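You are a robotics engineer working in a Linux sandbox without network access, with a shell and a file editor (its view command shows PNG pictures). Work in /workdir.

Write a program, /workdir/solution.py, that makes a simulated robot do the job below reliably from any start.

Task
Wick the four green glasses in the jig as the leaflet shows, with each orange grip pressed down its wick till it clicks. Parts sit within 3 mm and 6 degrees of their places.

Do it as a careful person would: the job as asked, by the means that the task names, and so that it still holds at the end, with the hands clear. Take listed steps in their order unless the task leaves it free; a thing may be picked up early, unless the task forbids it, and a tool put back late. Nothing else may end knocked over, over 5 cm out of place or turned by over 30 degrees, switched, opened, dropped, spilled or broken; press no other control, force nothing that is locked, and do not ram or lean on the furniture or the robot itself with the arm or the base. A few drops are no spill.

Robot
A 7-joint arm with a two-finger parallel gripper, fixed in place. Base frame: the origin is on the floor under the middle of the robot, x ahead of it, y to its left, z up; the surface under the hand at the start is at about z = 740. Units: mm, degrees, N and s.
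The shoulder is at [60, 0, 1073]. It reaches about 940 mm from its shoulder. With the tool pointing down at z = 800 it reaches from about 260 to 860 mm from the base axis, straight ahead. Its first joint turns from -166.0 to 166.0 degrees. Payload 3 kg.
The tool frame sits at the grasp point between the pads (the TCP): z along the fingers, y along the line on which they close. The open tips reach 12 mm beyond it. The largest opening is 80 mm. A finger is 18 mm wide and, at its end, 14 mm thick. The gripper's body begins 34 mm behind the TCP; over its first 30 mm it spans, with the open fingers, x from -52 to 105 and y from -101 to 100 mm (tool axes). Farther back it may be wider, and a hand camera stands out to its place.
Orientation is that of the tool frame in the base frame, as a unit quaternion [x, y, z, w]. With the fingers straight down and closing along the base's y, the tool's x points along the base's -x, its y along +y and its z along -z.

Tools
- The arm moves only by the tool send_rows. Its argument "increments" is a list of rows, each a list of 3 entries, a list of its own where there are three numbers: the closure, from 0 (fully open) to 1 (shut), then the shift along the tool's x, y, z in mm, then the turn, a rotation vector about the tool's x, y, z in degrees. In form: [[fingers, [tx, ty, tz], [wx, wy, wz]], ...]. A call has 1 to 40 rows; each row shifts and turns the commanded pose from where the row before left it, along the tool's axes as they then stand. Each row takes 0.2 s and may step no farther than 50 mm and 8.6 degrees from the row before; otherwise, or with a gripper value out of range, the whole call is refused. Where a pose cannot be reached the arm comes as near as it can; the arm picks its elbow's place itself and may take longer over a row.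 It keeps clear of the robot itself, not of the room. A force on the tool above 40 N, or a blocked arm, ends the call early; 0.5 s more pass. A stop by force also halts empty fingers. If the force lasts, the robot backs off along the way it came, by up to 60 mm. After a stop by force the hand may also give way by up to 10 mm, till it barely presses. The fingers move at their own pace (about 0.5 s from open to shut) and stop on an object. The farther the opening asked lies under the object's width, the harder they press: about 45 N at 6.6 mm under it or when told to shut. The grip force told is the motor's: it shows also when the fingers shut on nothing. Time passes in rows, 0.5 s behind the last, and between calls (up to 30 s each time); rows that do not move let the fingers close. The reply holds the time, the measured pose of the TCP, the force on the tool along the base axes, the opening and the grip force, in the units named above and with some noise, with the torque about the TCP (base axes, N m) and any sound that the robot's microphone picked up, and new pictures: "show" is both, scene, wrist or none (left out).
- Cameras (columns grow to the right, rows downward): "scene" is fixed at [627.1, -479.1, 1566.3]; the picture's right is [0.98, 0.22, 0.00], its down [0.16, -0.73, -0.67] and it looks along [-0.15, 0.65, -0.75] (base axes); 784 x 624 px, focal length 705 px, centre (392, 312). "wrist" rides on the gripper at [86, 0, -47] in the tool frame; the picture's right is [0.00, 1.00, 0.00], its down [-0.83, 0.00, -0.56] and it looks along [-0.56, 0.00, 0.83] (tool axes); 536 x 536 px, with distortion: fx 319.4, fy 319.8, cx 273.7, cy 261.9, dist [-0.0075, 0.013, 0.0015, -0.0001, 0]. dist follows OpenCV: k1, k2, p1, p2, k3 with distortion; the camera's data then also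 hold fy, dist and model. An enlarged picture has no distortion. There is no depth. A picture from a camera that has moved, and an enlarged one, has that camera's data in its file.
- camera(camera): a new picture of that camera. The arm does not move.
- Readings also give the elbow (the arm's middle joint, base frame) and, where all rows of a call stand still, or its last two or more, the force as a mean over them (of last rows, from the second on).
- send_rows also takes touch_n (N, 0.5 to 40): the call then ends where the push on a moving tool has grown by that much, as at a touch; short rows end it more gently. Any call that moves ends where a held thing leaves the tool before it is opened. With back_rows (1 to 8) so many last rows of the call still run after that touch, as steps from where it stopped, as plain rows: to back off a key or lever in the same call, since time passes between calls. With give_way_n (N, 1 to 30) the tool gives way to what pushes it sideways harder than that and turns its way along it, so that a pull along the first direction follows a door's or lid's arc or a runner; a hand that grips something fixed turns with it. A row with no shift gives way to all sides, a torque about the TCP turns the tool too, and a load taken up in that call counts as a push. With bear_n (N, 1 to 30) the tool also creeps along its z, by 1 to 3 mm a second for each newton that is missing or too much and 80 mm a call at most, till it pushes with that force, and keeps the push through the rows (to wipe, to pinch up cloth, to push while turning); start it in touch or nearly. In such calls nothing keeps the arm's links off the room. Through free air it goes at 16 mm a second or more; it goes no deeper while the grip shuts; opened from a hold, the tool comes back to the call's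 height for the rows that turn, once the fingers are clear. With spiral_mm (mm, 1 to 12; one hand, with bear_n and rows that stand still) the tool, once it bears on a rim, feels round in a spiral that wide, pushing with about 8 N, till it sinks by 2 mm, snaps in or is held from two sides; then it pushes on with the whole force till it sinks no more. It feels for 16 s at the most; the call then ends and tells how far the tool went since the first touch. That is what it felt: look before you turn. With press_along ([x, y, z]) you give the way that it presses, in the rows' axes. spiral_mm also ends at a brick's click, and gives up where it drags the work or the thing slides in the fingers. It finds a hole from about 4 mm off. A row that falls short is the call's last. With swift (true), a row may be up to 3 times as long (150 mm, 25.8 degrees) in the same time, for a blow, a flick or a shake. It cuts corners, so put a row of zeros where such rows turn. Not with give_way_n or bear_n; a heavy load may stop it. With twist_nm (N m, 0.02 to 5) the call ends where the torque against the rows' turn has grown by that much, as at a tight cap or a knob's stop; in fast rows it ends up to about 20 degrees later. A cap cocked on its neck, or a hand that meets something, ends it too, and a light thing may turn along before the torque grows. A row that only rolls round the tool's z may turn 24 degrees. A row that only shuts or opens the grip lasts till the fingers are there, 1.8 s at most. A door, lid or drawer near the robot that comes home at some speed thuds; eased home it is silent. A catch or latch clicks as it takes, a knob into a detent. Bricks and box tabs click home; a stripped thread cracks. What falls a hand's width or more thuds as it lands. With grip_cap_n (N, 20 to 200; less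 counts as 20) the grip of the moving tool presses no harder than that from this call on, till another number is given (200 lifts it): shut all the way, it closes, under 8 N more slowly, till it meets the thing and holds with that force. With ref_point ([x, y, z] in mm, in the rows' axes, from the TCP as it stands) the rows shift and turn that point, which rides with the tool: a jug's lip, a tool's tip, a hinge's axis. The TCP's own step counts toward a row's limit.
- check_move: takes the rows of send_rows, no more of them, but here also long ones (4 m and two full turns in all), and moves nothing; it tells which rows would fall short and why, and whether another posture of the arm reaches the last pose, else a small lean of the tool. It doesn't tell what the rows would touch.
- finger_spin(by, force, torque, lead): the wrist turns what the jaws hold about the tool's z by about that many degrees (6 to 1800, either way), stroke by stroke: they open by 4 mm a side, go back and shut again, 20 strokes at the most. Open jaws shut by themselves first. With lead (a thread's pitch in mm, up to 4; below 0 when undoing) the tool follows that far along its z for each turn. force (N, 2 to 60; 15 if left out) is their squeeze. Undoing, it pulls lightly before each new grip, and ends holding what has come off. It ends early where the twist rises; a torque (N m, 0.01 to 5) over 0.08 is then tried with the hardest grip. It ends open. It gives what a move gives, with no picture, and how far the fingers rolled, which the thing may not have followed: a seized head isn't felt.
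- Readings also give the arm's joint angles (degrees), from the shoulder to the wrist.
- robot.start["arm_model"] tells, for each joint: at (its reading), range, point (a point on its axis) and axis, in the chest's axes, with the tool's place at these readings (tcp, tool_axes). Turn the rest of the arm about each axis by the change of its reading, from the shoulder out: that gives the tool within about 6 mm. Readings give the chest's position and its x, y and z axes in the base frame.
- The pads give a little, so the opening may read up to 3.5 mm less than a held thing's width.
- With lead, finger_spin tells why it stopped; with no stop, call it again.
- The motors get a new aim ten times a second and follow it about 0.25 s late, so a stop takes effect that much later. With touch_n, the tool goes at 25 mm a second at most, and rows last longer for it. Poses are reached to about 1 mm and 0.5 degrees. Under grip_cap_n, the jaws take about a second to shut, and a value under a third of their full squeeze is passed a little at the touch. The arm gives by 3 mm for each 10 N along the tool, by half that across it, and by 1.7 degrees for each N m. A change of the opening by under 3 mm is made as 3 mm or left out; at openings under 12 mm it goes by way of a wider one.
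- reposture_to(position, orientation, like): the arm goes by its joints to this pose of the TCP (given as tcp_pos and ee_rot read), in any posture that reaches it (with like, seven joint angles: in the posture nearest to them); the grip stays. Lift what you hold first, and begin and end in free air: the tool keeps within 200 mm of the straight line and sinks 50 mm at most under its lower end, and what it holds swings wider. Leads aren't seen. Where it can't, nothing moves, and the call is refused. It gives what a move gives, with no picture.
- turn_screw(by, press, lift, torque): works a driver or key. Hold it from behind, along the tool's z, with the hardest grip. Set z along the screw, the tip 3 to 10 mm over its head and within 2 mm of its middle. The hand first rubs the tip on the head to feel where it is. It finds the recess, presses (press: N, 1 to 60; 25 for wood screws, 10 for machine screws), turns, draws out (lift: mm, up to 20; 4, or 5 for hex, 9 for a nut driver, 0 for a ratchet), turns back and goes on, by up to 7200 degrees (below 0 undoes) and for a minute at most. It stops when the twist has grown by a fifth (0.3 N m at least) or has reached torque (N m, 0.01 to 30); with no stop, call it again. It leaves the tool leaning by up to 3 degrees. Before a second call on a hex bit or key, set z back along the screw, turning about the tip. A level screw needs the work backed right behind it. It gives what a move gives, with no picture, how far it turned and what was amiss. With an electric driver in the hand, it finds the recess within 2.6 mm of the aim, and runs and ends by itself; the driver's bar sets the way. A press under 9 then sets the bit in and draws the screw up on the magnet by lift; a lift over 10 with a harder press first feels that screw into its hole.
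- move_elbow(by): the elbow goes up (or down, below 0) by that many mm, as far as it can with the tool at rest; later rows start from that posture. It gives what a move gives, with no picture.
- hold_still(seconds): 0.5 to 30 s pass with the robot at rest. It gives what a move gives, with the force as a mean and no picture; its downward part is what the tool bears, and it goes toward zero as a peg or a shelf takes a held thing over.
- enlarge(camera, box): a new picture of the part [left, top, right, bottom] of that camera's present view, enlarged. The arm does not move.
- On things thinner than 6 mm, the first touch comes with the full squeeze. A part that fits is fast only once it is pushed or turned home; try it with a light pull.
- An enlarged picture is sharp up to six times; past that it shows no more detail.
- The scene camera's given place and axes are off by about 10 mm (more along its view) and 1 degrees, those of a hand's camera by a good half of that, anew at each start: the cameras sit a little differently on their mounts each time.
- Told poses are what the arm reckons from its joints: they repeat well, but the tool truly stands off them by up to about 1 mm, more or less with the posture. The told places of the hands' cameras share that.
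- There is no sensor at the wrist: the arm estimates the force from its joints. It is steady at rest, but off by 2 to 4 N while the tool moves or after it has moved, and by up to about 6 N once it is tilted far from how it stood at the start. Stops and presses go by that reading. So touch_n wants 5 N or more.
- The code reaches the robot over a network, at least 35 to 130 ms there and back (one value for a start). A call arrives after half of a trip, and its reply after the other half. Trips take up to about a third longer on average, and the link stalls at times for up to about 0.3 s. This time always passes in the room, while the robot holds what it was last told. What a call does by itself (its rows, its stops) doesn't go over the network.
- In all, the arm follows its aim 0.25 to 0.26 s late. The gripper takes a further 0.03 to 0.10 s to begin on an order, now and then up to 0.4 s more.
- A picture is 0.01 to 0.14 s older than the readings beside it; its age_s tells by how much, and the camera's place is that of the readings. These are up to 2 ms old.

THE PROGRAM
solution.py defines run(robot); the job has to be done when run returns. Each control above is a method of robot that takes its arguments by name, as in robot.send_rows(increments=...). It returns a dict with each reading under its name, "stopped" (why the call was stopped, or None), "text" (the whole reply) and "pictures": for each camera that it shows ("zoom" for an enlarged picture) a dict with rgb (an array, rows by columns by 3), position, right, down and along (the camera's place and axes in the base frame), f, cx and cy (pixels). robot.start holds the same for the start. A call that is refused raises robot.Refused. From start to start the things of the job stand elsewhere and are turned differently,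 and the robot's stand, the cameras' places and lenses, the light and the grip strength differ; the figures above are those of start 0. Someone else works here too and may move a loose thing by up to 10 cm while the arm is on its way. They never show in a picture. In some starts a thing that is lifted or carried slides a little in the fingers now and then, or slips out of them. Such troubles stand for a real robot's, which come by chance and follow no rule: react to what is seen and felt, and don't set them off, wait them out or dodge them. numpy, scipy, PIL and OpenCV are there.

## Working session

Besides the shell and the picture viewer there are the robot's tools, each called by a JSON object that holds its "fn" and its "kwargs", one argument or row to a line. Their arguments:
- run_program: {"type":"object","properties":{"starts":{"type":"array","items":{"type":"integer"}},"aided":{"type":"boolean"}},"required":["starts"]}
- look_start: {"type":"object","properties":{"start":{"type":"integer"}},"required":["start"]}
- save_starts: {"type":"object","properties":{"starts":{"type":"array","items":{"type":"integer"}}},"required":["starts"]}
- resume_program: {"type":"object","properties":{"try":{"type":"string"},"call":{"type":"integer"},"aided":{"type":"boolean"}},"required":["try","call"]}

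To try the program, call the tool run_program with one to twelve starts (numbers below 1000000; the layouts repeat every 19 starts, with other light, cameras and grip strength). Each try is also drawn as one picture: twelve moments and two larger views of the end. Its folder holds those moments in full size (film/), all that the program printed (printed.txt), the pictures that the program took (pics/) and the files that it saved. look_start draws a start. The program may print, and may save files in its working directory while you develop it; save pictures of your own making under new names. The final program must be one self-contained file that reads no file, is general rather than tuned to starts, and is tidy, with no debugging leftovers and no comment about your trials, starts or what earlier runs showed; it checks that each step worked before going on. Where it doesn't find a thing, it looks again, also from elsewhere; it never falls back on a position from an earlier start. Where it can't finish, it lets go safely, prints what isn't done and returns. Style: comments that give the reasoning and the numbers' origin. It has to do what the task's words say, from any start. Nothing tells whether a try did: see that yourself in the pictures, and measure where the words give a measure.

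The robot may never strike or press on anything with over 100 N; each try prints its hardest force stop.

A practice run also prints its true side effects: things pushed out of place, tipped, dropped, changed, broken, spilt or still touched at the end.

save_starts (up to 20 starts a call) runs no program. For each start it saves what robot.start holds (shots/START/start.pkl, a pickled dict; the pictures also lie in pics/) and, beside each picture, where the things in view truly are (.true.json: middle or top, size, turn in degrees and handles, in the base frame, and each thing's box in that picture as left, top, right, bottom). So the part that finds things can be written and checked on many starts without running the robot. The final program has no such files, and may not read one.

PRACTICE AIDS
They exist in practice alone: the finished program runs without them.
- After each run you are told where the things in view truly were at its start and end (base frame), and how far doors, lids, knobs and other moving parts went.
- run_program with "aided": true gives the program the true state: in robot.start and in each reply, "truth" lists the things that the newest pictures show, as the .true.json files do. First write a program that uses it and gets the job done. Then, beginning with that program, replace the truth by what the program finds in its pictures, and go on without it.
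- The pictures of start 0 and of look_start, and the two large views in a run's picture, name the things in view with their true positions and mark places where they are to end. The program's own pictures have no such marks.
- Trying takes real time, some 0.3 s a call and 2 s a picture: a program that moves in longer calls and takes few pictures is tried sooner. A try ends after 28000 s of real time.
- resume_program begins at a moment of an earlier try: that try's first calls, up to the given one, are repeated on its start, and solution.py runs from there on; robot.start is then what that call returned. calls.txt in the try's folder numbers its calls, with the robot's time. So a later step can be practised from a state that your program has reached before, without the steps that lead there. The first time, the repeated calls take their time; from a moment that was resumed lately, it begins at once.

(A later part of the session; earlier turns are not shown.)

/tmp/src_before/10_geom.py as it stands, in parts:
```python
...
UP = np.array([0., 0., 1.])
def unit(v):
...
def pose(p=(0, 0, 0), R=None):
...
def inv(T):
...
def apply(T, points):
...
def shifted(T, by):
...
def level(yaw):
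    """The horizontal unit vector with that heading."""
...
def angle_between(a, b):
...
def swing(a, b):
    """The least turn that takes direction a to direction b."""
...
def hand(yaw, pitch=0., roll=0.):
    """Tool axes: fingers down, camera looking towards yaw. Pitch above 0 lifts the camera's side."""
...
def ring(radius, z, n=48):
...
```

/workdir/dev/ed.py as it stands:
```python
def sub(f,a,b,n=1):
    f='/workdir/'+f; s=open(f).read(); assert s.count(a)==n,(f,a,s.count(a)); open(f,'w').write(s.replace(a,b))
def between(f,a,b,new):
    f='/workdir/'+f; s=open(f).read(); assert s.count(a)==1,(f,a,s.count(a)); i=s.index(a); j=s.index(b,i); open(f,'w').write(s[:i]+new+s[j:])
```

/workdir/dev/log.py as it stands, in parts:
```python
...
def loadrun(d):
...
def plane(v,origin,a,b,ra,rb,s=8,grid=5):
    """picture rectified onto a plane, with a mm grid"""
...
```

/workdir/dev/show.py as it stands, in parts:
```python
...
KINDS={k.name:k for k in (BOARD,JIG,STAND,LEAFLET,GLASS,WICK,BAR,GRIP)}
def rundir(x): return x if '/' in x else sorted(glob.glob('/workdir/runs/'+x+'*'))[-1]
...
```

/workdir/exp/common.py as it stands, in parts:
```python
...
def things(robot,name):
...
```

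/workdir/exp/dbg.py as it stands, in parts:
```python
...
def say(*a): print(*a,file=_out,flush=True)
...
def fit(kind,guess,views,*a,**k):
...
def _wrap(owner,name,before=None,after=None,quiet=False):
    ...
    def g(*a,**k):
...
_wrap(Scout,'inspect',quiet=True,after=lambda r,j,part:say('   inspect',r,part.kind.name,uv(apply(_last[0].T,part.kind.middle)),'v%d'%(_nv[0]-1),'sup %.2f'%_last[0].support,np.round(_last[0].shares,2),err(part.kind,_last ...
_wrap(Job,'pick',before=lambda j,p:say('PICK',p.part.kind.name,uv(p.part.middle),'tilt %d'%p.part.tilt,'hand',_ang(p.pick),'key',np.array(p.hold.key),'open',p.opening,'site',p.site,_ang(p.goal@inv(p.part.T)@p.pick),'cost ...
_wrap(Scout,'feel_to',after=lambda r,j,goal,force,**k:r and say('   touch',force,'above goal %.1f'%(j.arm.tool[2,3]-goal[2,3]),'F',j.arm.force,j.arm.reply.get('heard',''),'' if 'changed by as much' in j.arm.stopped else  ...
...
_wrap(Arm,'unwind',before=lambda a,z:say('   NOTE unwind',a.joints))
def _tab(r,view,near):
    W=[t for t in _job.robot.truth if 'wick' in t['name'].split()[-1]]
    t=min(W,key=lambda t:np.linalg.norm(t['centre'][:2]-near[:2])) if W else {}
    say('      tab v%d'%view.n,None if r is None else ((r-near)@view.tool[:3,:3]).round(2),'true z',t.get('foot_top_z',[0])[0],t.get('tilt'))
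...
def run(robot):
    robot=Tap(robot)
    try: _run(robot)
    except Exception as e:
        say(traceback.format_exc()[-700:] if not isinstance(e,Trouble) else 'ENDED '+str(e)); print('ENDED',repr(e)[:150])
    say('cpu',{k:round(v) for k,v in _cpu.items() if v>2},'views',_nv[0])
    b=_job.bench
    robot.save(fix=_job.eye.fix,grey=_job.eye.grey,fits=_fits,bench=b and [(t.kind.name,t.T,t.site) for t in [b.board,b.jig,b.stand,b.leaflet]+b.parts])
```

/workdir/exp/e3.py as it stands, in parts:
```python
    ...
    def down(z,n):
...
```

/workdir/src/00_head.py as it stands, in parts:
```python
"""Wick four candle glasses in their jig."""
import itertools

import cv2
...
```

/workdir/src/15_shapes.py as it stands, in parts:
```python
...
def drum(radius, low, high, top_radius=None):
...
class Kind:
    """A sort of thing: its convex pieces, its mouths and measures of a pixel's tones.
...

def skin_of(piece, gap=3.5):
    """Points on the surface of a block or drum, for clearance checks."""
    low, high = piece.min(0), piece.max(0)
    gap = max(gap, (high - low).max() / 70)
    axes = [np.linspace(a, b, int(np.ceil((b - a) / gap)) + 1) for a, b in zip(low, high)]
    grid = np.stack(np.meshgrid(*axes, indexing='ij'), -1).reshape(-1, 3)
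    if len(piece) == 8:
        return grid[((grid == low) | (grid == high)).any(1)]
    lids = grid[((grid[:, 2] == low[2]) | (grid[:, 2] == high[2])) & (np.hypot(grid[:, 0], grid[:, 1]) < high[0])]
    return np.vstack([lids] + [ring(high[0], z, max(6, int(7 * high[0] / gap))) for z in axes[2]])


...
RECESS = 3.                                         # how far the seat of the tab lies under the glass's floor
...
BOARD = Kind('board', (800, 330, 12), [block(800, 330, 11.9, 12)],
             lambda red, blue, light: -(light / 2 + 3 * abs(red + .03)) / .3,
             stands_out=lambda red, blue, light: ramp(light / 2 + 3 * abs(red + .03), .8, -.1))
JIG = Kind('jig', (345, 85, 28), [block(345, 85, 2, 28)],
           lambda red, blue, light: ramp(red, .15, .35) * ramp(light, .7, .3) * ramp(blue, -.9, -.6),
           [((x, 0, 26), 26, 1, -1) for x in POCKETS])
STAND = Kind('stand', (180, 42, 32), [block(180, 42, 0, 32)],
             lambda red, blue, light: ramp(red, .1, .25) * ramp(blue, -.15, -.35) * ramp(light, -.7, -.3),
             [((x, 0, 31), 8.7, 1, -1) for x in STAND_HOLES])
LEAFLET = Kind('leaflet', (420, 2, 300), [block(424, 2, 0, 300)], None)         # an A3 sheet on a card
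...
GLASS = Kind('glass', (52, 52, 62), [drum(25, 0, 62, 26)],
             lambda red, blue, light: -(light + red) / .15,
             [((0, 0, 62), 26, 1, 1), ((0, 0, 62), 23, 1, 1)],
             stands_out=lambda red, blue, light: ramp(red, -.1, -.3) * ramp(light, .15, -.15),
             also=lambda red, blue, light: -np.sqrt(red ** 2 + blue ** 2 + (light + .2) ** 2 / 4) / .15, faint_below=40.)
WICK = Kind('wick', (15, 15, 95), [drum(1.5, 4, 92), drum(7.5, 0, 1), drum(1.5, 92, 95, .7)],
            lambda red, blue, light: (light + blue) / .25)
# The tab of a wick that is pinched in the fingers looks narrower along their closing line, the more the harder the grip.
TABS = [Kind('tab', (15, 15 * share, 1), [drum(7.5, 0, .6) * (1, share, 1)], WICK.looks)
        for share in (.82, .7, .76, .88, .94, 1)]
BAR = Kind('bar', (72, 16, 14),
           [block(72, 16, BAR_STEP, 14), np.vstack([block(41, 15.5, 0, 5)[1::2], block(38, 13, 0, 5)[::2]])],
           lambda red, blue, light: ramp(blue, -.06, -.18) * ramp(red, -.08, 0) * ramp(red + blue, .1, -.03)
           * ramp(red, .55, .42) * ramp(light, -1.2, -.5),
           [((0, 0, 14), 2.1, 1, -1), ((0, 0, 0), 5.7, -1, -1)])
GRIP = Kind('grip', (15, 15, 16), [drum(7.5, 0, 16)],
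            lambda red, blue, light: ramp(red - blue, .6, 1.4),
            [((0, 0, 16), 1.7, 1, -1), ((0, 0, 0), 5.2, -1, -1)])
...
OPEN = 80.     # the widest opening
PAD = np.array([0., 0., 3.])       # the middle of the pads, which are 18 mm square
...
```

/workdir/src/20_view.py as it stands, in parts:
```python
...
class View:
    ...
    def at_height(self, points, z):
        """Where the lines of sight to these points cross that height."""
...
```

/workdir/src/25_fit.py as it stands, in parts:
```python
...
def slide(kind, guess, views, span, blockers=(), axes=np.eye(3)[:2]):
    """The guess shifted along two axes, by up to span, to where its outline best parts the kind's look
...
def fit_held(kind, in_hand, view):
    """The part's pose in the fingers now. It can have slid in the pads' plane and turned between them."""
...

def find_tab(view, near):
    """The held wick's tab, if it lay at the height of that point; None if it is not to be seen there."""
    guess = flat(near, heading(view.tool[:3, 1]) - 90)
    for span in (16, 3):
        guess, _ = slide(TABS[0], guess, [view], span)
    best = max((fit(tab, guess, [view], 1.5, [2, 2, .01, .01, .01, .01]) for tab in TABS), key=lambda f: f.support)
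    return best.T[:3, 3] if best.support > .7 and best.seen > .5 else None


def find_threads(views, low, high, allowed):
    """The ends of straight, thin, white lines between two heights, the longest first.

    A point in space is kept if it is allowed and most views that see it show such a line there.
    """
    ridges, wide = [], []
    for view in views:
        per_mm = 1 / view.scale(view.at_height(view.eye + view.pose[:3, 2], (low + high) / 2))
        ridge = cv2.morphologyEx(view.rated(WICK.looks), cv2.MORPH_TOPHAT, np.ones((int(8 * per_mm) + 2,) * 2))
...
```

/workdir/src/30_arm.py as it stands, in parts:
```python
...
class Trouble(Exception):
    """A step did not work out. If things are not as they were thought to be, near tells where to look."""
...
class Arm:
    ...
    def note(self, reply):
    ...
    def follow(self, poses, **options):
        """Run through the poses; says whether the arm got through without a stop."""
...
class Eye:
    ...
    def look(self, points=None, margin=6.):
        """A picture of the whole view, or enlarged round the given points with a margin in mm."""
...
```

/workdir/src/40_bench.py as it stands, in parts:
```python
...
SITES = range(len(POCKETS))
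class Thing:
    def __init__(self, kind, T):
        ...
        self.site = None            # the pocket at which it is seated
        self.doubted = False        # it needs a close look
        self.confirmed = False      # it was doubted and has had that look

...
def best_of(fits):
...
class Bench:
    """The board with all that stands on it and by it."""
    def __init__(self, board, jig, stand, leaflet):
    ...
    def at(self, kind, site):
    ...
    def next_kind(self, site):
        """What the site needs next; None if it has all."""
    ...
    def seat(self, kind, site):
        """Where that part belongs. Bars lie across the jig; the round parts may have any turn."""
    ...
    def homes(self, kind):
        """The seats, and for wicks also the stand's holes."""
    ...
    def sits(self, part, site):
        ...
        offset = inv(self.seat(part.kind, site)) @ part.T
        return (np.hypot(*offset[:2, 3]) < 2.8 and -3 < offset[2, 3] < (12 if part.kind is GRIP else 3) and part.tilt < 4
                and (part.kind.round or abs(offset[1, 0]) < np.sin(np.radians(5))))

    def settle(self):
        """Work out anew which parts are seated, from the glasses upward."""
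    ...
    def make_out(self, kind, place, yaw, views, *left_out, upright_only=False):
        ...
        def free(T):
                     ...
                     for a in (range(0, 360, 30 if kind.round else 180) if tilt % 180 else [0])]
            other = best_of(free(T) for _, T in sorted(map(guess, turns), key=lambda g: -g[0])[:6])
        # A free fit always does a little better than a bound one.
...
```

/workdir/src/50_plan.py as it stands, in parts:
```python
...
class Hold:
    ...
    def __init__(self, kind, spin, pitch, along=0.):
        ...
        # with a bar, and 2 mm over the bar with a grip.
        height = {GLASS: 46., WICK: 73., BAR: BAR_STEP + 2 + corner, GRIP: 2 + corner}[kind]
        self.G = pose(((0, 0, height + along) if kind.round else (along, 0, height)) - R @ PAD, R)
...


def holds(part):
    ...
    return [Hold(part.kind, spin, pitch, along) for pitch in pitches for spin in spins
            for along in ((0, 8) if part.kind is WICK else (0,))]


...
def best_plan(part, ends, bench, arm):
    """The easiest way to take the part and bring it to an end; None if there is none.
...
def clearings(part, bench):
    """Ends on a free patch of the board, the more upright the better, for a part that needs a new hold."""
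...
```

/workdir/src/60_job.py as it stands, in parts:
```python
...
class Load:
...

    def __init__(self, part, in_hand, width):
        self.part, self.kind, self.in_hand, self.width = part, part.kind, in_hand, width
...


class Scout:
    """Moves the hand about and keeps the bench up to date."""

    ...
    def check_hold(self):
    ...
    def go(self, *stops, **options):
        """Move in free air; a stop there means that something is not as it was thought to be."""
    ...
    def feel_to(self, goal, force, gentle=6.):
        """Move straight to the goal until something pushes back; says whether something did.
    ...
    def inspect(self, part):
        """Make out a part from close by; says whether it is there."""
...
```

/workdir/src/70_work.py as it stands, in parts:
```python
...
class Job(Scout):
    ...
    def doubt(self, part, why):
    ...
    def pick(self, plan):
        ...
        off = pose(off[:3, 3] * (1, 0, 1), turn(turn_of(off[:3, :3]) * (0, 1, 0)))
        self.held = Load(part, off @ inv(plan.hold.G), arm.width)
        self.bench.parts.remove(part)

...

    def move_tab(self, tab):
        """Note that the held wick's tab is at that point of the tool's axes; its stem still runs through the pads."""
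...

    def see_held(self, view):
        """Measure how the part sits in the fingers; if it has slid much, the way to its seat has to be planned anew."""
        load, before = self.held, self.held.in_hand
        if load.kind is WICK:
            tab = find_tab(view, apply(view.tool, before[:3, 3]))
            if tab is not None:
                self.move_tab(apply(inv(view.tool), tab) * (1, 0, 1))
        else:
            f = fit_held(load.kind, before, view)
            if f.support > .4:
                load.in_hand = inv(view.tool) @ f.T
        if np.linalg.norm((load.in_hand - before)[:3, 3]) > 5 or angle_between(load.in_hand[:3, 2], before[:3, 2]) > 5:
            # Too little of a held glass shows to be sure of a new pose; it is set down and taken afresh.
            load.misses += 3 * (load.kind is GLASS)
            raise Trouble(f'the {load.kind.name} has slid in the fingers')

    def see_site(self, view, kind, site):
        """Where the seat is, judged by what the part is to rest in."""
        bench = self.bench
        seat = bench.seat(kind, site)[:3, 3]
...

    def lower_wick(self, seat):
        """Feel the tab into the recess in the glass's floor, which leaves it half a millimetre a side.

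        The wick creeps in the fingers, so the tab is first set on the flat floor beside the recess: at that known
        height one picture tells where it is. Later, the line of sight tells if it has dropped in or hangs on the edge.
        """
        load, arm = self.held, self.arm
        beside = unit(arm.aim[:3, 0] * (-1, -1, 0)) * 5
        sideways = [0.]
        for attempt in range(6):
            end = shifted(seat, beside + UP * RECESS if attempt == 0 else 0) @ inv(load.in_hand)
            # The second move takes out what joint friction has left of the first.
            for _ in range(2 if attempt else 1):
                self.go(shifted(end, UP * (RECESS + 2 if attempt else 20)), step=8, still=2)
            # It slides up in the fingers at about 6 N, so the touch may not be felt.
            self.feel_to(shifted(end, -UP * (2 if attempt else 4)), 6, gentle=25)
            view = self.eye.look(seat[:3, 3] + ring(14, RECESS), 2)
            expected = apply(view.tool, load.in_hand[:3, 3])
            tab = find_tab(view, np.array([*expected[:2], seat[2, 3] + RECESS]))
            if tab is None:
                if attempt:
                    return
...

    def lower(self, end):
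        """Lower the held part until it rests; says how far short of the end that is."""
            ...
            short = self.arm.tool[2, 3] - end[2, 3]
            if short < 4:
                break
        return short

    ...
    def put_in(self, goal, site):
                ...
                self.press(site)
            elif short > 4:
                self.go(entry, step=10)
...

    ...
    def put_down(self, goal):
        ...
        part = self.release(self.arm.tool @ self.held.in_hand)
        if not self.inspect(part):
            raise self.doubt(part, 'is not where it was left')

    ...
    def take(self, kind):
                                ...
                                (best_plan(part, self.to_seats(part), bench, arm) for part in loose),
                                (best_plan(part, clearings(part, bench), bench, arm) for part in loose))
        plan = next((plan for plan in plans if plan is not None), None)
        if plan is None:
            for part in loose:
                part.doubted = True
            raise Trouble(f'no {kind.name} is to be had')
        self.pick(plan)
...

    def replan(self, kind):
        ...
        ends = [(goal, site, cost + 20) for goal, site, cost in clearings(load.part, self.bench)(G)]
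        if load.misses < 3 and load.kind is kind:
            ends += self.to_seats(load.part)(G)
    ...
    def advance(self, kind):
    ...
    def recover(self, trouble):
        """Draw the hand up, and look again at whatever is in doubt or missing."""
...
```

View /tmp/m.png

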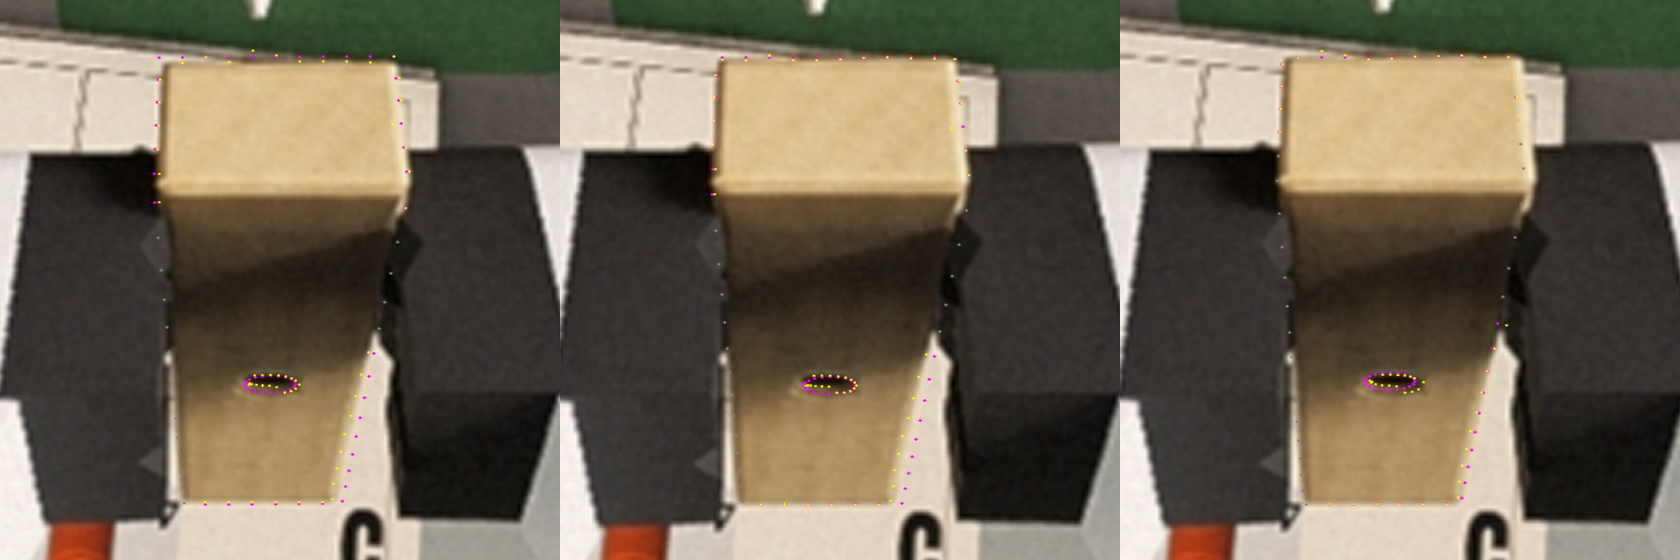

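```bash
cd /workdir && python3 - <<'E'
exec(open('/workdir/dev/ed.py').read())
sub('src/00_head.py',"import itertools\n","import copy\nimport itertools\n")
f='src/15_shapes.py'
sub(f,"""

def skin_of(""","""
    def pinched(self, direction, share):
        \"\"\"The same kind as it looks between the pads, which press it narrower along that direction.\"\"\"
        kind = copy.copy(self)
        kind.pieces = [piece - (1 - share) * np.outer(piece @ direction, direction) for piece in self.pieces]
        return kind


def skin_of(""")
between(f,"# The tab of a wick that is pinched","BAR = Kind(","TAB = Kind('tab', (15, 15, 1), [drum(7.5, 0, .6)], WICK.looks)\n")
f='src/25_fit.py'
between(f,"def find_tab(","def find_threads",'''def find_tab(view, near, share):
    """The held wick's tab, if it lay at the height of that point; None if it is not to be seen there."""
    tab, guess = TAB.pinched(unit(view.tool[:3, 1] * (1, 1, 0)), share), pose(near)
    for span in (16, 3):
        guess, _ = slide(tab, guess, [view], span)
    f = fit(tab, guess, [view], 1.5, [2, 2, .01, .01, .01, .01])
    return f.T[:3, 3] if f.support > .5 and f.seen > .5 else None


''')
f='src/60_job.py'
between(f,"    def __init__(self, part, in_hand, width):","class Scout",'''    def __init__(self, part, in_hand, width, full_width):
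        self.part, self.kind, self.in_hand, self.width = part, part.kind, in_hand, width
        self.share = (1 + width / full_width) / 2       # of its width; the pads and the part give about alike
        self.misses = 0                                 # how often it has failed to go to its seat with this hold


''')
f='src/70_work.py'
sub(f,"off @ inv(plan.hold.G), arm.width)","off @ inv(plan.hold.G), arm.width, plan.hold.width)")
between(f,"        if load.kind is WICK:\n            tab = find_tab","        if np.linalg.norm((load.in_hand - before)",'''        if load.kind is WICK:
            # A few millimetres of creep down the fingers look like a lean, so only a clear lean is believed.
            tab = find_tab(view, apply(view.tool, before[:3, 3]), load.share)
            if tab is not None and np.linalg.norm(apply(inv(view.tool), tab) - before[:3, 3]) > 5:
                self.move_tab(view, tab)
        else:
            f = fit_held(load.kind.pinched(before[1, :3], load.share), before, view)
            if f.support > .4:
                load.in_hand = inv(view.tool) @ f.T
''')
between(f,"    def move_tab(","    def see_held",'''    def move_tab(self, view, tab):
        """Note that the held wick's tab is at that point; its stem still runs through the pads, in their plane."""
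        foot, stem = self.held.in_hand[:3, 3], self.held.in_hand[:3, 2]
        pinch, tab = foot + stem * ((PAD - foot) @ stem), apply(inv(view.tool), tab) * (1, 0, 1)
        self.held.in_hand = pose(tab, swing(stem, pinch - tab) @ self.held.in_hand[:3, :3])

''')
between(f,"    def lower_wick(","    def lower(",'''    def lower_wick(self, seat):
        """Work the tab into the recess in the glass's floor, which leaves it half a millimetre a side."""
        load, arm = self.held, self.arm
        for _ in range(3):
            end = seat @ inv(load.in_hand)
            self.go(shifted(end, UP * 15), step=10, still=2)
            # The wick creeps in the fingers and slides up them at about 6 N, so the touch may not be felt.
            self.feel_to(shifted(end, -UP), 6, gentle=16)
            # Now that the tab's height is known, one picture tells where it is.
            view = self.eye.look(seat[:3, 3] + ring(14, RECESS), 2)
            tab = find_tab(view, seat[:3, 3] + UP * RECESS / 2, load.share)
            if tab is None or np.linalg.norm((tab - seat[:3, 3])[:2]) < 3.5:
                break
            self.move_tab(view, view.at_height(tab, seat[2, 3] + RECESS))
        # The chamfer holds the tab by friction; a shrinking circle under a steady push works it down.
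        top = pose((*end[:2, 3], arm.aim[2, 3]), end[:3, :3])
        arm.follow([shifted(top, min(2.5, 6 * (1 - s)) * level(900 * s) - UP * (1.5 + 4.5 * s))
                    for s in np.linspace(0, 1, 21)], touch_n=20)
        self.check_hold()

''')
sub(f,"            if short < 4:\n","            if short < 3:\n")
sub(f,"elif short > 4:","elif short > (6 if kind is GLASS else 3):")
sub('src/50_plan.py',"WICK: 73.","WICK: 75.")
sub('src/50_plan.py',"((0, 8) if part.kind is WICK","((0, 6) if part.kind is WICK")
f='src/40_bench.py'
sub(f,"-3 < offset[2, 3] < (12 if part.kind is GRIP else 3) and part.tilt < 4","-3 < offset[2, 3] < (12 if part.kind is GRIP else 2) and part.tilt < 4")
sub(f,"other = best_of(free(T) for _, T in sorted(map(guess, turns), key=lambda g: -g[0])[:6])","other = best_of(map(free, [best.T] + [T for _, T in sorted(map(guess, turns), key=lambda g: -g[0])[:6]]))")
f='exp/dbg.py'
sub(f,"def _tab(r,view,near):","def _tab(r,view,near,share):")
sub(f,"_wrap(Job,'pick',before=lambda j,p:say(","_snaps={}\ndef _snap(j): _snaps[len(j.robot.log)]=[(t.kind.name,t.T.copy(),t.site) for t in [j.bench.board,j.bench.jig,j.bench.stand,j.bench.leaflet]+j.bench.parts],set(j.clicked)\n_wrap(Job,'pick',before=lambda j,p:_snap(j) or say(")
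sub(f,"fits=_fits,","fits=_fits,snaps=_snaps,")
E
cat > /tmp/a.py <<'E'
exec(open('/workdir/dev/show.py').read().split("if __name__")[0])
for r in ('020_start5','020_start7','016_start3'):
    eye,V,D=loadrun(rundir(r)); out=[]
    for i,(name,guess,T,vs,a,kk,sup) in enumerate(D['fits']):
        if len(a)>1 and np.allclose(a[1],[3,.3,3,.5,5,.5]) and name!='wick':
            v=V[vs[0]]; H=inv(v.tool)@guess; w=2*v.hand[0][1][0,0,1]+1.4; K=KINDS[name]; full=72 if w>60 else K.size[1]
            f=fit_held(K.pinched(H[1,:3],(1+w/full)/2),H,v)
            out.append('%s %.2f>%.2f %s'%(name[:2],sup,f.support,(v.tool[:3,:3].T@(f.T-guess)[:3,3]).round(1)[[0,2]]))
    print(r,' | '.join(out))
E
python3 /tmp/a.py
cat > exp/e7.py <<'E'
# wick seating with deliberate offsets, resumed from a logged try
def revive(robot,run_,start):
    D=pickle.load(open('/workdir/runs/%s/log.pkl'%run_,'rb')); st=pickle.load(open('/workdir/shots/%d/start.pkl'%start,'rb'))
    now=robot.start; robot.start=dict(st,truth=now.get('truth',[])); job=Job(robot); job.arm.note(now); job.arm.aim=job.arm.tool.copy(); job.arm.closure=1-job.arm.width/OPEN
    job.eye.fix,job.eye.grey=D['fix'],D['grey']; return job,D
K={k.name:k for k in (BOARD,JIG,STAND,LEAFLET,GLASS,WICK,BAR,GRIP)}
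def _run(robot):
    job,D=revive(robot,'020_start5',5); T=[Thing(K[n],X) for n,X,s in D['bench']]
    b=job.bench=Bench(*T[:4]); b.parts=[t for t in T[4:] if t.kind is GLASS]+[Thing(WICK,X) for X in b.homes(WICK)[:4]]; b.settle()
    lw=Job.lower_wick; off=[0,0]; R=open('trials.txt','w')
    def lower(s,seat):
        lw(s,shifted(seat,s.arm.aim[:3,:2]@off)); v=s.eye.look(seat[:3,3]+ring(14,3),2); tab=find_tab(v,seat[:3,3],s.held.share)
        t=min(things(robot,'waxed'),key=lambda t:np.linalg.norm(t['centre'][:2]-seat[:2,3]))
        print(off,'stop',bool(s.arm.stopped),'F',s.arm.force,'tcp z %.1f'%s.arm.tool[2,3],'seen',None if tab is None else ((tab-seat[:3,3])@v.tool[:3,:2]).round(1),'z',t['foot_top_z'][0],t['tilt'],end=' ',file=R)
    Job.lower_wick=lower
    for off[:] in [(0,0),(1.5,0),(-1.5,0),(0,1.2),(0,-1.2),(2.5,0),(-2.5,0),(0,2),(0,-2),(1.5,1.5),(-1.5,1.5),(1.5,-1.5),(-1.5,-1.5),(3,0),(1,0),(2,0),(2,1),(0,0)]:
        if all(b.at(WICK,s) for s in SITES): b.at(WICK,int(np.random.randint(4))).site=None
        try: job.advance(WICK); print('OK',file=R,flush=True)
        except Trouble as t: print(t,file=R,flush=True); job.recover(t)
E
python3 build.py exp/dbg.py exp/e7.py; sed -n 84,88p runs/020_start5/calls.txt | cut -c1-100
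```

```text
020_start5 gl 0.67>0.70 [0.1 0.1] | gl 0.77>0.80 [ 0.7 -0.4] | gl 0.65>0.87 [ 4.8 -1.9] | gl 0.64>0.65 [0.1 0. ] | ba 0.92>0.87 [-0.4  0.2] | ba 0.81>0.82 [-0.3 -0.2] | ba 0.97>0.89 [ 0.6 -0.5] | ba 0.87>0.87 [ 0.2 -0.5] | gr 0.99>0.99 [-0.2 -0.2] | gr 0.98>1.00 [-0.5 -0.4] | gr 0.96>0.99 [-0.2 -0.1]
020_start7 gl 0.87>0.87 [ 0.3 -0.6] | gl 0.87>0.88 [ 0.8 -0.7] | gl 0.88>0.88 [ 0.2 -0.6] | gl 0.83>0.84 [ 0.5 -1.4] | ba 0.91>0.91 [-0.5 -0. ] | ba 0.92>0.92 [-0.2  0.4] | ba 0.87>0.86 [-0.4 -0.1] | ba 0.98>0.88 [ 0.3 -0. ] | gr 0.98>1.00 [-0.3  0. ] | gr 1.00>1.00 [-0.3 -0.1] | gr 0.95>0.99 [-0.4  0.1] | gr 0.98>1.00 [-0.4 -0.1]
016_start3 gl 0.87>0.84 [ 0.4 -0.8] | gl 0.85>0.87 [ 0.  -0.4] | gl 0.80>0.79 [ 0.2 -0.8] | gl 0.75>0.81 [ 0.1 -0.7] | ba 0.88>0.91 [0.  0.4] | ba 0.85>0.85 [-0.2  0.5] | ba 0.93>0.94 [-0.3  0.1] | ba 0.95>0.95 [-0.6 -0.4] | gr 0.95>1.00 [-0. -0.] | gr 0.95>1.00 [0.2 0.2] | gr 0.93>1.00 [-0.1 -0.2] | gr 0.96>1.00 [-0.1  0. ]
84 159.2 s send_rows
85 159.2 s enlarge
86 163.2 s send_rows
87 163.2 s enlarge
88 164.4 s send_rows
```

{"fn": "resume_program", "kwargs": {
  "try": "020_start5",
  "call": 85,
  "aided": true
}}

```text
start 5: the program ran to its end; ended at 886 s after 479 calls; force stops 0; side effects: none; picture: runs/021_start5/film.png
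truly, at the start (base frame, mm): wicking jig middle [573.0, 372.0, 766.0], turned -45.0 degrees; candle glass middle [471.0, 645.0, 783.0], turned 84.0 degrees; candle glass middle [367.0, 448.0, 783.0], turned -83.0 degrees; candle glass middle [231.0, 483.0, 783.0], turned -81.0 degrees; candle glass middle [370.0, 329.0, 783.0], turned 98.0 degrees; waxed wick middle [692.0, 168.0, 805.0], turned -45.0 degrees; waxed wick middle [723.0, 136.0, 805.0], turned -45.0 degrees; waxed wick middle [754.0, 105.0, 805.0], turned -45.0 degrees; waxed wick middle [786.0, 74.0, 805.0], turned -45.0 degrees; centring bar middle [793.0, 294.0, 759.0], turned 172.0 degrees; centring bar middle [728.0, 353.0, 759.0], turned 98.0 degrees; centring bar middle [747.0, 209.0, 759.0], turned -18.0 degrees; centring bar middle [865.0, 143.0, 759.0], turned 45.0 degrees; wick grip middle [454.0, 370.0, 760.0], turned -45.0 degrees; wick grip middle [532.0, 173.0, 760.0], turned 35.0 degrees; wick grip middle [506.0, 212.0, 760.0], turned -14.0 degrees
truly, at the end (base frame, mm): wicking jig middle [573.0, 372.0, 766.0], turned -45.0 degrees; candle glass middle [659.0, 285.0, 797.0], turned 22.0 degrees; candle glass middle [601.0, 344.0, 797.0], turned -130.0 degrees; candle glass middle [487.0, 459.0, 797.0], turned -99.0 degrees; candle glass middle [543.0, 401.0, 797.0], turned 53.0 degrees; waxed wick middle [487.0, 459.0, 820.0], turned -19.0 degrees; waxed wick middle [600.0, 344.0, 820.0], turned -38.0 degrees; waxed wick middle [542.0, 401.0, 820.0], turned 12.0 degrees; waxed wick middle [658.0, 285.0, 820.0], turned -37.0 degrees; centring bar middle [793.0, 294.0, 759.0], turned 172.0 degrees; centring bar middle [728.0, 353.0, 759.0], turned 98.0 degrees; centring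 bar middle [747.0, 209.0, 759.0], turned -18.0 degrees; centring bar middle [866.0, 143.0, 759.0], turned 45.0 degrees; wick grip middle [454.0, 370.0, 760.0], turned -45.0 degrees; wick grip middle [532.0, 173.0, 760.0], turned 35.0 degrees; wick grip middle [506.0, 212.0, 760.0], turned -14.0 degrees
```

```bash
cd /workdir && cat runs/021_start5/trials.txt; N=6 python3 dev/sum.py 021; grep -h "fit#.* wick" runs/021_start5/steps.txt | awk 'NR%2==0' | sed 's/  */ /g' | cut -c1-110 | head -20
```

```text
[0, 0] stop False F [-3.8 -0.3 10.4] tcp z 854.1 seen [-1.2 -0.3] z 773.0 0 OK
[1.5, 0] stop False F [-3.1  1.1  5.8] tcp z 854.3 seen [-0.7  0.2] z 773.0 1 OK
the wick has slid in the fingers
[0, 1.2] stop False F [-2.2  1.2 10.6] tcp z 861.8 seen [-0.2 -0. ] z 773.0 1 OK
[0, -1.2] stop False F [-4.  -1.2  8.8] tcp z 853.1 seen [-1.3 -1.3] z 773.0 0 OK
[2.5, 0] stop False F [-2.8 -0.2  7.2] tcp z 854.4 seen [-1.2 -0.1] z 773.0 2 OK
[-2.5, 0] stop False F [-1.8 -3.2 11.6] tcp z 853.1 seen [-2.2 -0.1] z 773.0 1 OK
[0, 2] stop False F [-3.1 -2.5  5.7] tcp z 851.7 seen [-3.6  2.3] z 773.0 1 OK
[0, -2] stop False F [-2.   0.8  9.7] tcp z 853.0 seen [-1.6 -2.8] z 773.0 0 OK
[1.5, 1.5] stop False F [-2.4 -1.5  8.5] tcp z 851.8 seen [-0.8  2.2] z 773.0 0 OK
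[-1.5, 1.5] stop False F [-5.3  0.1  9.5] tcp z 853.8 seen [-2.1  1.8] z 773.0 0 OK
[1.5, -1.5] stop False F [-3.4  0.1  7.6] tcp z 858.5 seen [-1.1 -1. ] z 773.0 1 OK
[-1.5, -1.5] stop False F [-2.9 -0.6 10.3] tcp z 853.2 seen [-2.3 -1.5] z 773.0 0 OK
[3, 0] stop False F [-3.5  0.3  6.1] tcp z 851.9 seen [-1.4  0.3] z 773.0 2 OK
[1, 0] stop False F [-1.7  0.2  8.8] tcp z 859.9 seen [-1.4 -0.3] z 773.0 0 OK
[2, 0] stop False F [-1.5  0.6  6.9] tcp z 851.3 seen [-1.6  0. ] z 773.0 2 OK
[2, 1] stop False F [-1.5  1.   6.5] tcp z 853.8 seen [-2.4  1.2] z 773.0 2 OK
[0, 0] stop False F [-2.5 -1.2 13.8] tcp z 851.3 seen [-2.1 -0.4] z 773.0 0 OK
== 021_start5 picks 17
  PICK wick [317, -60, 805.3] tilt 0 hand [2, 0, 0] key [0. 0. 0.] open 19.0 site 1 [47, 0, 0] cost 0.1 call 46
      !! see_held the wick has slid in the fingers | t 253.2 tcp [-41, 0, 925.9] w 2.0
 fit#2 wick v6 sup 1.00 moved [ 0.2 -0.1 0. ] 0.1deg err [0.4 0.4 0.3] tilt 0.1/0
 fit#5 wick v13 sup 1.00 moved [-0.5 0.2 0. ] 0.1deg err [-0.1 0.3 0.3] tilt 0.1/0
 fit#8 wick v30 sup 0.99 moved [-1.5 0.2 0. ] 0.3deg err [0.4 0.1 0.3] tilt 0.3/0
 fit#11 wick v37 sup 0.99 moved [ 0.7 -1. 0. ] 0.2deg err [0.1 0.1 0.3] tilt 0.2/0
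 fit#14 wick v44 sup 0.98 moved [-0.2 -0.1 0. ] 0.0deg err [-0. 0.3 0.3] tilt 0.0/0
 fit#17 wick v51 sup 0.98 moved [0.3 1. 0. ] 0.5deg err [-0.1 0.2 0.3] tilt 0.5/0
 fit#20 wick v58 sup 0.95 moved [ 0.3 2.2 -0. ] 0.9deg err [-0.6 0.3 0.3] tilt 0.9/0
 fit#23 wick v65 sup 0.98 moved [ 1.8 -1. 0. ] 0.8deg err [ 0.3 -0. 0.3] tilt 0.7/0
 fit#26 wick v72 sup 0.99 moved [-1. 1. 0.] 0.3deg err [0.1 0.2 0.3] tilt 0.3/0
 fit#29 wick v79 sup 0.99 moved [ 0.3 1.7 -0. ] 0.5deg err [0.5 0.3 0.3] tilt 0.5/0
 fit#32 wick v86 sup 0.94 moved [ 0.8 -0.7 0. ] 0.6deg err [0.6 0.5 0.3] tilt 0.6/0
 fit#35 wick v93 sup 1.00 moved [ 1.2 -0.4 0. ] 0.4deg err [ 0.3 -0. 0.3] tilt 0.4/0
 fit#38 wick v100 sup 0.99 moved [ 0.1 0.2 -0. ] 0.1deg err [ 0.1 -0.1 0.3] tilt 0.1/0
 fit#41 wick v107 sup 0.99 moved [-0. 1.1 0. ] 0.5deg err [0.4 0.1 0.3] tilt 0.5/0
 fit#44 wick v114 sup 0.99 moved [0.3 0.3 0. ] 0.3deg err [ 0.4 -0.1 0.3] tilt 0.3/0
 fit#47 wick v121 sup 0.99 moved [ 0.2 1.1 -0. ] 0.3deg err [0.5 0.2 0.3] tilt 0.3/0
 fit#50 wick v128 sup 0.98 moved [0.8 0.1 0.1] 0.4deg err [-0.1 -0.2 0.3] tilt 0.4/0
```

```bash
cd /workdir && python3 - <<'E'
exec(open('/workdir/dev/ed.py').read())
f='src/70_work.py'
between(f,"    def see_held(","    def see_site",'''    def see_held(self, view):
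        """Measure how the part sits in the fingers; if it has slid much, the way to its seat has to be planned anew."""
        load, before = self.held, self.held.in_hand
        if load.kind is WICK:
            # Its creep down the fingers looks like a lean, so only a lean that could make it miss the glass is believed.
            tab = find_tab(view, apply(view.tool, before[:3, 3]), load.share)
            if tab is not None and np.linalg.norm(apply(inv(view.tool), tab) - before[:3, 3]) > 12:
                self.move_tab(view, tab)
        else:
            f = fit_held(load.kind.pinched(before[1, :3], load.share), before, view)
            now = inv(view.tool) @ f.T
            # Too little of a held glass shows to measure more than a plain slide. It is then set down and taken afresh.
            plain = np.linalg.norm((now - before)[:3, 3]) > 8 and load.part.moves < 2
            if f.support > .4 and (load.kind is not GLASS or plain):
                load.in_hand = now
        if np.linalg.norm((load.in_hand - before)[:3, 3]) > 5 or angle_between(load.in_hand[:3, 2], before[:3, 2]) > 5:
            raise Trouble(f'the {load.kind.name} has slid in the fingers')

''')
sub(f,"if load.misses < 3 and load.kind is kind:","if load.kind is kind and load.misses < (1 if kind is GLASS else 3):")
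sub(f,"(6 if kind is GLASS else 3)","(8 if kind is GLASS else 3)")
sub(f,"""        if not self.inspect(part):
            raise self.doubt(part, 'is not where it was left')""","""        part.moves += 1
        if not self.inspect(part):
            raise self.doubt(part, 'is not where it was left')""")
sub(f,"(best_plan(part, clearings(part, bench), bench, arm) for part in loose))","(best_plan(part, clearings(part, bench), bench, arm) for part in loose if part.moves < 3))")
sub(f,"""            for part in loose:
                part.doubted = True
""","""            for part in bench.parts:
                part.doubted |= part in loose or part.site is not None and bench.next_kind(part.site) is kind
""")
sub('src/40_bench.py',"        self.doubted = False ","        self.moves = 0              # how often it has been set down for a new hold\n        self.doubted = False ")
sub('src/50_plan.py',"WICK: 75.","WICK: 70.")
sub('src/50_plan.py',"((0, 6) if part.kind is WICK","((0, 6, 11) if part.kind is WICK")
E
python3 build.py exp/dbg.py
```

```text
(no output)
```

{"fn": "run_program", "kwargs": {
  "starts": [0,1,6,9,13,15],
  "aided": true
}}

```text
start 0: the program ran to its end; ended at 1779 s after 949 calls; force stops 0; side effects: none; picture: runs/022_start0/film.png
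truly, at the start (base frame, mm): wicking jig middle [537.0, 195.0, 766.0], turned -45.0 degrees; candle glass middle [505.0, 349.0, 783.0], turned -133.0 degrees; candle glass middle [310.0, 456.0, 783.0], turned 20.0 degrees; candle glass middle [281.0, 248.0, 783.0], turned 116.0 degrees; candle glass middle [416.0, 529.0, 777.0], turned 14.0 degrees; waxed wick middle [657.0, -9.0, 805.0], turned -45.0 degrees; waxed wick middle [688.0, -40.0, 805.0], turned -45.0 degrees; waxed wick middle [719.0, -71.0, 805.0], turned -45.0 degrees; waxed wick middle [750.0, -103.0, 805.0], turned -45.0 degrees; centring bar middle [740.0, 37.0, 759.0], turned 167.0 degrees; centring bar middle [670.0, 215.0, 759.0], turned 93.0 degrees; centring bar middle [577.0, -14.0, 759.0], turned -140.0 degrees; centring bar middle [830.0, -34.0, 759.0], turned 45.0 degrees; wick grip middle [559.0, 322.0, 760.0], turned 178.0 degrees; wick grip middle [457.0, 49.0, 760.0], turned 111.0 degrees; wick grip middle [418.0, 153.0, 760.0], turned 14.0 degrees
truly, at the end (base frame, mm): wicking jig middle [537.0, 195.0, 766.0], turned -45.0 degrees; candle glass middle [624.0, 109.0, 797.0], turned -178.0 degrees; candle glass middle [567.0, 167.0, 797.0], turned -30.0 degrees; candle glass middle [509.0, 225.0, 797.0], turned 68.0 degrees; candle glass middle [450.0, 283.0, 797.0], turned 14.0 degrees; waxed wick middle [567.0, 166.0, 820.0], turned 1.0 degrees; waxed wick middle [451.0, 283.0, 820.0], turned 20.0 degrees; waxed wick middle [508.0, 226.0, 820.0], turned -36.0 degrees; waxed wick middle [624.0, 109.0, 820.0], turned -3.0 degrees; centring bar middle [625.0, 110.0, 830.0], turned -134.0 degrees; centring bar middle [670.0, 215.0, 759.0], turned 93.0 degrees; centring bar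 middle [451.0, 283.0, 830.0], turned -133.0 degrees; centring bar middle [508.0, 226.0, 830.0], turned 46.0 degrees; wick grip middle [624.0, 109.0, 845.0], turned 175.0 degrees; wick grip middle [458.0, 49.0, 760.0], turned 111.0 degrees; wick grip middle [508.0, 226.0, 845.0], turned 0.0 degrees
Not done: pocket 2 lacks its bar.
Not done: pocket 3 lacks its bar.

start 1: the program ran to its end; ended at 4493 s after 1987 calls; force stops 0; side effects: none; picture: runs/022_start1/film.png
truly, at the start (base frame, mm): wicking jig middle [431.0, 301.0, 766.0], turned -45.0 degrees; candle glass middle [71.0, 443.0, 783.0], turned -71.0 degrees; candle glass middle [204.0, 513.0, 783.0], turned 85.0 degrees; candle glass middle [242.0, 611.0, 783.0], turned -91.0 degrees; candle glass middle [129.0, 363.0, 783.0], turned -22.0 degrees; waxed wick middle [551.0, 97.0, 805.0], turned -45.0 degrees; waxed wick middle [582.0, 66.0, 805.0], turned -45.0 degrees; waxed wick middle [613.0, 35.0, 805.0], turned -45.0 degrees; waxed wick middle [644.0, 4.0, 805.0], turned -45.0 degrees; centring bar middle [566.0, 316.0, 759.0], turned 112.0 degrees; centring bar middle [616.0, 128.0, 759.0], turned -171.0 degrees; centring bar middle [690.0, 106.0, 759.0], turned 45.0 degrees; centring bar middle [724.0, 72.0, 759.0], turned 45.0 degrees; wick grip middle [284.0, 275.0, 760.0], turned -91.0 degrees; wick grip middle [315.0, 242.0, 760.0], turned 92.0 degrees; wick grip middle [721.0, 211.0, 747.0], turned 133.0 degrees
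truly, at the end (base frame, mm): wicking jig middle [431.0, 301.0, 766.0], turned -45.0 degrees; candle glass middle [344.0, 388.0, 797.0], turned -117.0 degrees; candle glass middle [460.0, 272.0, 797.0], turned 10.0 degrees; candle glass middle [403.0, 330.0, 797.0], turned -164.0 degrees; candle glass middle [518.0, 213.0, 797.0], turned -96.0 degrees; waxed wick middle [517.0, 213.0, 820.0], turned -37.0 degrees; waxed wick middle [461.0, 272.0, 820.0], turned -34.0 degrees; waxed wick middle [287.0, 554.0, 799.0], turned 37.0 degrees; waxed wick middle [404.0, 330.0, 820.0], turned 18.0 degrees; centring bar middle [403.0, 330.0, 830.0], turned -135.0 degrees; centring bar middle [460.0, 272.0, 830.0], turned -135.0 degrees; centring bar middle [287.0, 554.0, 760.0], turned -127.0 degrees; centring bar middle [695.0, 125.0, 759.0], turned 42.0 degrees; wick grip middle [461.0, 272.0, 845.0], turned -61.0 degrees; wick grip middle [315.0, 242.0, 760.0], turned 92.0 degrees; wick grip middle [721.0, 211.0, 747.0], turned 133.0 degrees
Not done: pocket 1 lacks its wick.
Not done: pocket 4 lacks its bar.

start 6: the program ran to its end; ended at 608 s after 296 calls; force stops 0; side effects: none; picture: runs/022_start6/film.png
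truly, at the start (base frame, mm): wicking jig middle [608.0, 337.0, 766.0], turned -45.0 degrees; candle glass middle [429.0, 494.0, 783.0], turned 97.0 degrees; candle glass middle [529.0, 623.0, 778.0], turned 58.0 degrees; candle glass middle [344.0, 393.0, 783.0], turned 31.0 degrees; candle glass middle [399.0, 600.0, 783.0], turned 74.0 degrees; waxed wick middle [728.0, 132.0, 805.0], turned -45.0 degrees; waxed wick middle [759.0, 101.0, 805.0], turned -45.0 degrees; waxed wick middle [790.0, 70.0, 805.0], turned -45.0 degrees; waxed wick middle [821.0, 39.0, 805.0], turned -45.0 degrees; centring bar middle [766.0, 344.0, 759.0], turned -66.0 degrees; centring bar middle [660.0, 144.0, 759.0], turned -123.0 degrees; centring bar middle [830.0, 163.0, 759.0], turned 50.0 degrees; centring bar middle [829.0, 238.0, 759.0], turned 80.0 degrees; wick grip middle [438.0, 298.0, 760.0], turned 70.0 degrees; wick grip middle [537.0, 185.0, 760.0], turned -138.0 degrees; wick grip middle [680.0, 373.0, 760.0], turned -121.0 degrees
truly, at the end (base frame, mm): wicking jig middle [608.0, 337.0, 766.0], turned -45.0 degrees; candle glass middle [578.0, 366.0, 797.0], turned 6.0 degrees; candle glass middle [521.0, 424.0, 797.0], turned 57.0 degrees; candle glass middle [637.0, 308.0, 797.0], turned -29.0 degrees; candle glass middle [695.0, 250.0, 797.0], turned 21.0 degrees; waxed wick middle [694.0, 250.0, 820.0], turned -8.0 degrees; waxed wick middle [521.0, 423.0, 820.0], turned 16.0 degrees; waxed wick middle [578.0, 367.0, 820.0], turned 17.0 degrees; waxed wick middle [638.0, 309.0, 820.0], turned 5.0 degrees; centring bar middle [578.0, 367.0, 830.0], turned 46.0 degrees; centring bar middle [521.0, 424.0, 830.0], turned -134.0 degrees; centring bar middle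 [637.0, 308.0, 830.0], turned 45.0 degrees; centring bar middle [694.0, 250.0, 830.0], turned -134.0 degrees; wick grip middle [694.0, 250.0, 845.0], turned 55.0 degrees; wick grip middle [521.0, 423.0, 845.0], turned -94.0 degrees; wick grip middle [578.0, 367.0, 845.0], turned -122.0 degrees

start 9: the program ran to its end; ended at 806 s after 377 calls; force stops 0; side effects: none; picture: runs/022_start9/film.png
truly, at the start (base frame, mm): wicking jig middle [467.0, 407.0, 766.0], turned -45.0 degrees; candle glass middle [119.0, 560.0, 783.0], turned 135.0 degrees; candle glass middle [238.0, 678.0, 783.0], turned 35.0 degrees; candle glass middle [204.0, 420.0, 783.0], turned 161.0 degrees; candle glass middle [366.0, 605.0, 783.0], turned -137.0 degrees; waxed wick middle [586.0, 203.0, 805.0], turned -45.0 degrees; waxed wick middle [617.0, 172.0, 805.0], turned -45.0 degrees; waxed wick middle [648.0, 141.0, 805.0], turned -45.0 degrees; waxed wick middle [680.0, 110.0, 805.0], turned -45.0 degrees; centring bar middle [796.0, 243.0, 759.0], turned 81.0 degrees; centring bar middle [718.0, 173.0, 759.0], turned -36.0 degrees; centring bar middle [622.0, 367.0, 759.0], turned -45.0 degrees; centring bar middle [637.0, 214.0, 759.0], turned 137.0 degrees; wick grip middle [319.0, 377.0, 760.0], turned -78.0 degrees; wick grip middle [474.0, 142.0, 760.0], turned 122.0 degrees; wick grip middle [547.0, 430.0, 760.0], turned 66.0 degrees
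truly, at the end (base frame, mm): wicking jig middle [467.0, 407.0, 766.0], turned -45.0 degrees; candle glass middle [381.0, 494.0, 797.0], turned 104.0 degrees; candle glass middle [555.0, 320.0, 797.0], turned -39.0 degrees; candle glass middle [439.0, 436.0, 797.0], turned 173.0 degrees; candle glass middle [496.0, 378.0, 797.0], turned 154.0 degrees; waxed wick middle [495.0, 378.0, 820.0], turned -24.0 degrees; waxed wick middle [381.0, 495.0, 820.0], turned 30.0 degrees; waxed wick middle [439.0, 436.0, 820.0], turned 33.0 degrees; centring bar middle [381.0, 494.0, 830.0], turned -135.0 degrees; centring bar middle [439.0, 436.0, 830.0], turned 45.0 degrees; centring bar middle [495.0, 378.0, 830.0], turned -135.0 degrees; centring bar middle [555.0, 321.0, 830.0], turned -135.0 degrees; wick grip middle [381.0, 495.0, 845.0], turned -78.0 degrees; wick grip middle [495.0, 378.0, 845.0], turned 166.0 degrees; wick grip middle [439.0, 436.0, 845.0], turned 79.0 degrees; wick grip middle [555.0, 321.0, 845.0], turned -153.0 degrees

start 13: the program ran to its end; ended at 1605 s after 857 calls; force stops 0; side effects: none; picture: runs/022_start13/film.png
truly, at the start (base frame, mm): wicking jig middle [502.0, 301.0, 766.0], turned -45.0 degrees; candle glass middle [228.0, 380.0, 783.0], turned 129.0 degrees; candle glass middle [301.0, 549.0, 783.0], turned 126.0 degrees; candle glass middle [154.0, 423.0, 783.0], turned 10.0 degrees; candle glass middle [397.0, 565.0, 783.0], turned 121.0 degrees; waxed wick middle [622.0, 97.0, 805.0], turned -45.0 degrees; waxed wick middle [653.0, 66.0, 805.0], turned -45.0 degrees; waxed wick middle [684.0, 35.0, 805.0], turned -45.0 degrees; waxed wick middle [715.0, 4.0, 805.0], turned -45.0 degrees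; centring bar middle [639.0, 281.0, 759.0], turned 106.0 degrees; centring bar middle [733.0, 278.0, 748.0], turned -43.0 degrees; centring bar middle [706.0, 139.0, 759.0], turned -111.0 degrees; centring bar middle [661.0, -9.0, 759.0], turned -53.0 degrees; wick grip middle [511.0, 437.0, 760.0], turned 62.0 degrees; wick grip middle [421.0, 215.0, 760.0], turned -148.0 degrees; wick grip middle [605.0, -40.0, 760.0], turned 127.0 degrees
truly, at the end (base frame, mm): wicking jig middle [502.0, 301.0, 766.0], turned -45.0 degrees; candle glass middle [589.0, 215.0, 797.0], turned 79.0 degrees; candle glass middle [473.0, 330.0, 797.0], turned 66.0 degrees; candle glass middle [415.0, 389.0, 797.0], turned -21.0 degrees; candle glass middle [530.0, 273.0, 797.0], turned 61.0 degrees; waxed wick middle [415.0, 390.0, 820.0], turned 29.0 degrees; waxed wick middle [589.0, 216.0, 820.0], turned 6.0 degrees; waxed wick middle [472.0, 330.0, 820.0], turned 19.0 degrees; waxed wick middle [530.0, 274.0, 820.0], turned -35.0 degrees; centring bar middle [589.0, 215.0, 830.0], turned 48.0 degrees; centring bar middle [530.0, 274.0, 830.0], turned -135.0 degrees; centring bar middle [415.0, 389.0, 830.0], turned 46.0 degrees; wick grip middle [589.0, 216.0, 845.0], turned 55.0 degrees; wick grip middle [530.0, 274.0, 845.0], turned -148.0 degrees; wick grip middle [605.0, -40.0, 760.0], turned 127.0 degrees; wick grip middle [415.0, 390.0, 845.0], turned 94.0 degrees
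Not done: pocket 2 lacks its bar.

start 15: the program ran to its end; ended at 621 s after 329 calls; force stops 0; side effects: none; picture: runs/022_start15/film.png
truly, at the start (base frame, mm): wicking jig middle [528.0, 308.0, 766.0], turned -43.0 degrees; candle glass middle [395.0, 574.0, 783.0], turned -125.0 degrees; candle glass middle [198.0, 417.0, 783.0], turned -38.0 degrees; candle glass middle [324.0, 619.0, 783.0], turned 3.0 degrees; candle glass middle [283.0, 287.0, 783.0], turned -155.0 degrees; waxed wick middle [622.0, 97.0, 805.0], turned -45.0 degrees; waxed wick middle [653.0, 66.0, 805.0], turned -45.0 degrees; waxed wick middle [684.0, 35.0, 805.0], turned -45.0 degrees; waxed wick middle [715.0, 4.0, 805.0], turned -45.0 degrees; centring bar middle [496.0, 194.0, 759.0], turned 136.0 degrees; centring bar middle [727.0, 140.0, 759.0], turned 45.0 degrees; centring bar middle [761.0, 106.0, 759.0], turned 45.0 degrees; centring bar middle [795.0, 72.0, 759.0], turned 45.0 degrees; wick grip middle [334.0, 252.0, 760.0], turned 118.0 degrees; wick grip middle [549.0, 419.0, 760.0], turned 124.0 degrees; wick grip middle [438.0, 160.0, 760.0], turned -46.0 degrees
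truly, at the end (base frame, mm): wicking jig middle [528.0, 308.0, 766.0], turned -42.0 degrees; candle glass middle [557.0, 281.0, 797.0], turned -140.0 degrees; candle glass middle [497.0, 336.0, 797.0], turned -102.0 degrees; candle glass middle [618.0, 225.0, 797.0], turned -51.0 degrees; candle glass middle [436.0, 391.0, 797.0], turned -168.0 degrees; waxed wick middle [497.0, 336.0, 820.0], turned 20.0 degrees; waxed wick middle [557.0, 282.0, 820.0], turned 6.0 degrees; waxed wick middle [618.0, 226.0, 820.0], turned -46.0 degrees; centring bar middle [436.0, 391.0, 830.0], turned 47.0 degrees; centring bar middle [557.0, 281.0, 830.0], turned -132.0 degrees; centring bar middle [497.0, 336.0, 830.0], turned 48.0 degrees; centring bar middle [618.0, 225.0, 830.0], turned 48.0 degrees; wick grip middle [557.0, 282.0, 845.0], turned 105.0 degrees; wick grip middle [437.0, 391.0, 845.0], turned 158.0 degrees; wick grip middle [618.0, 226.0, 845.0], turned -43.0 degrees; wick grip middle [497.0, 336.0, 845.0], turned -173.0 degrees
```

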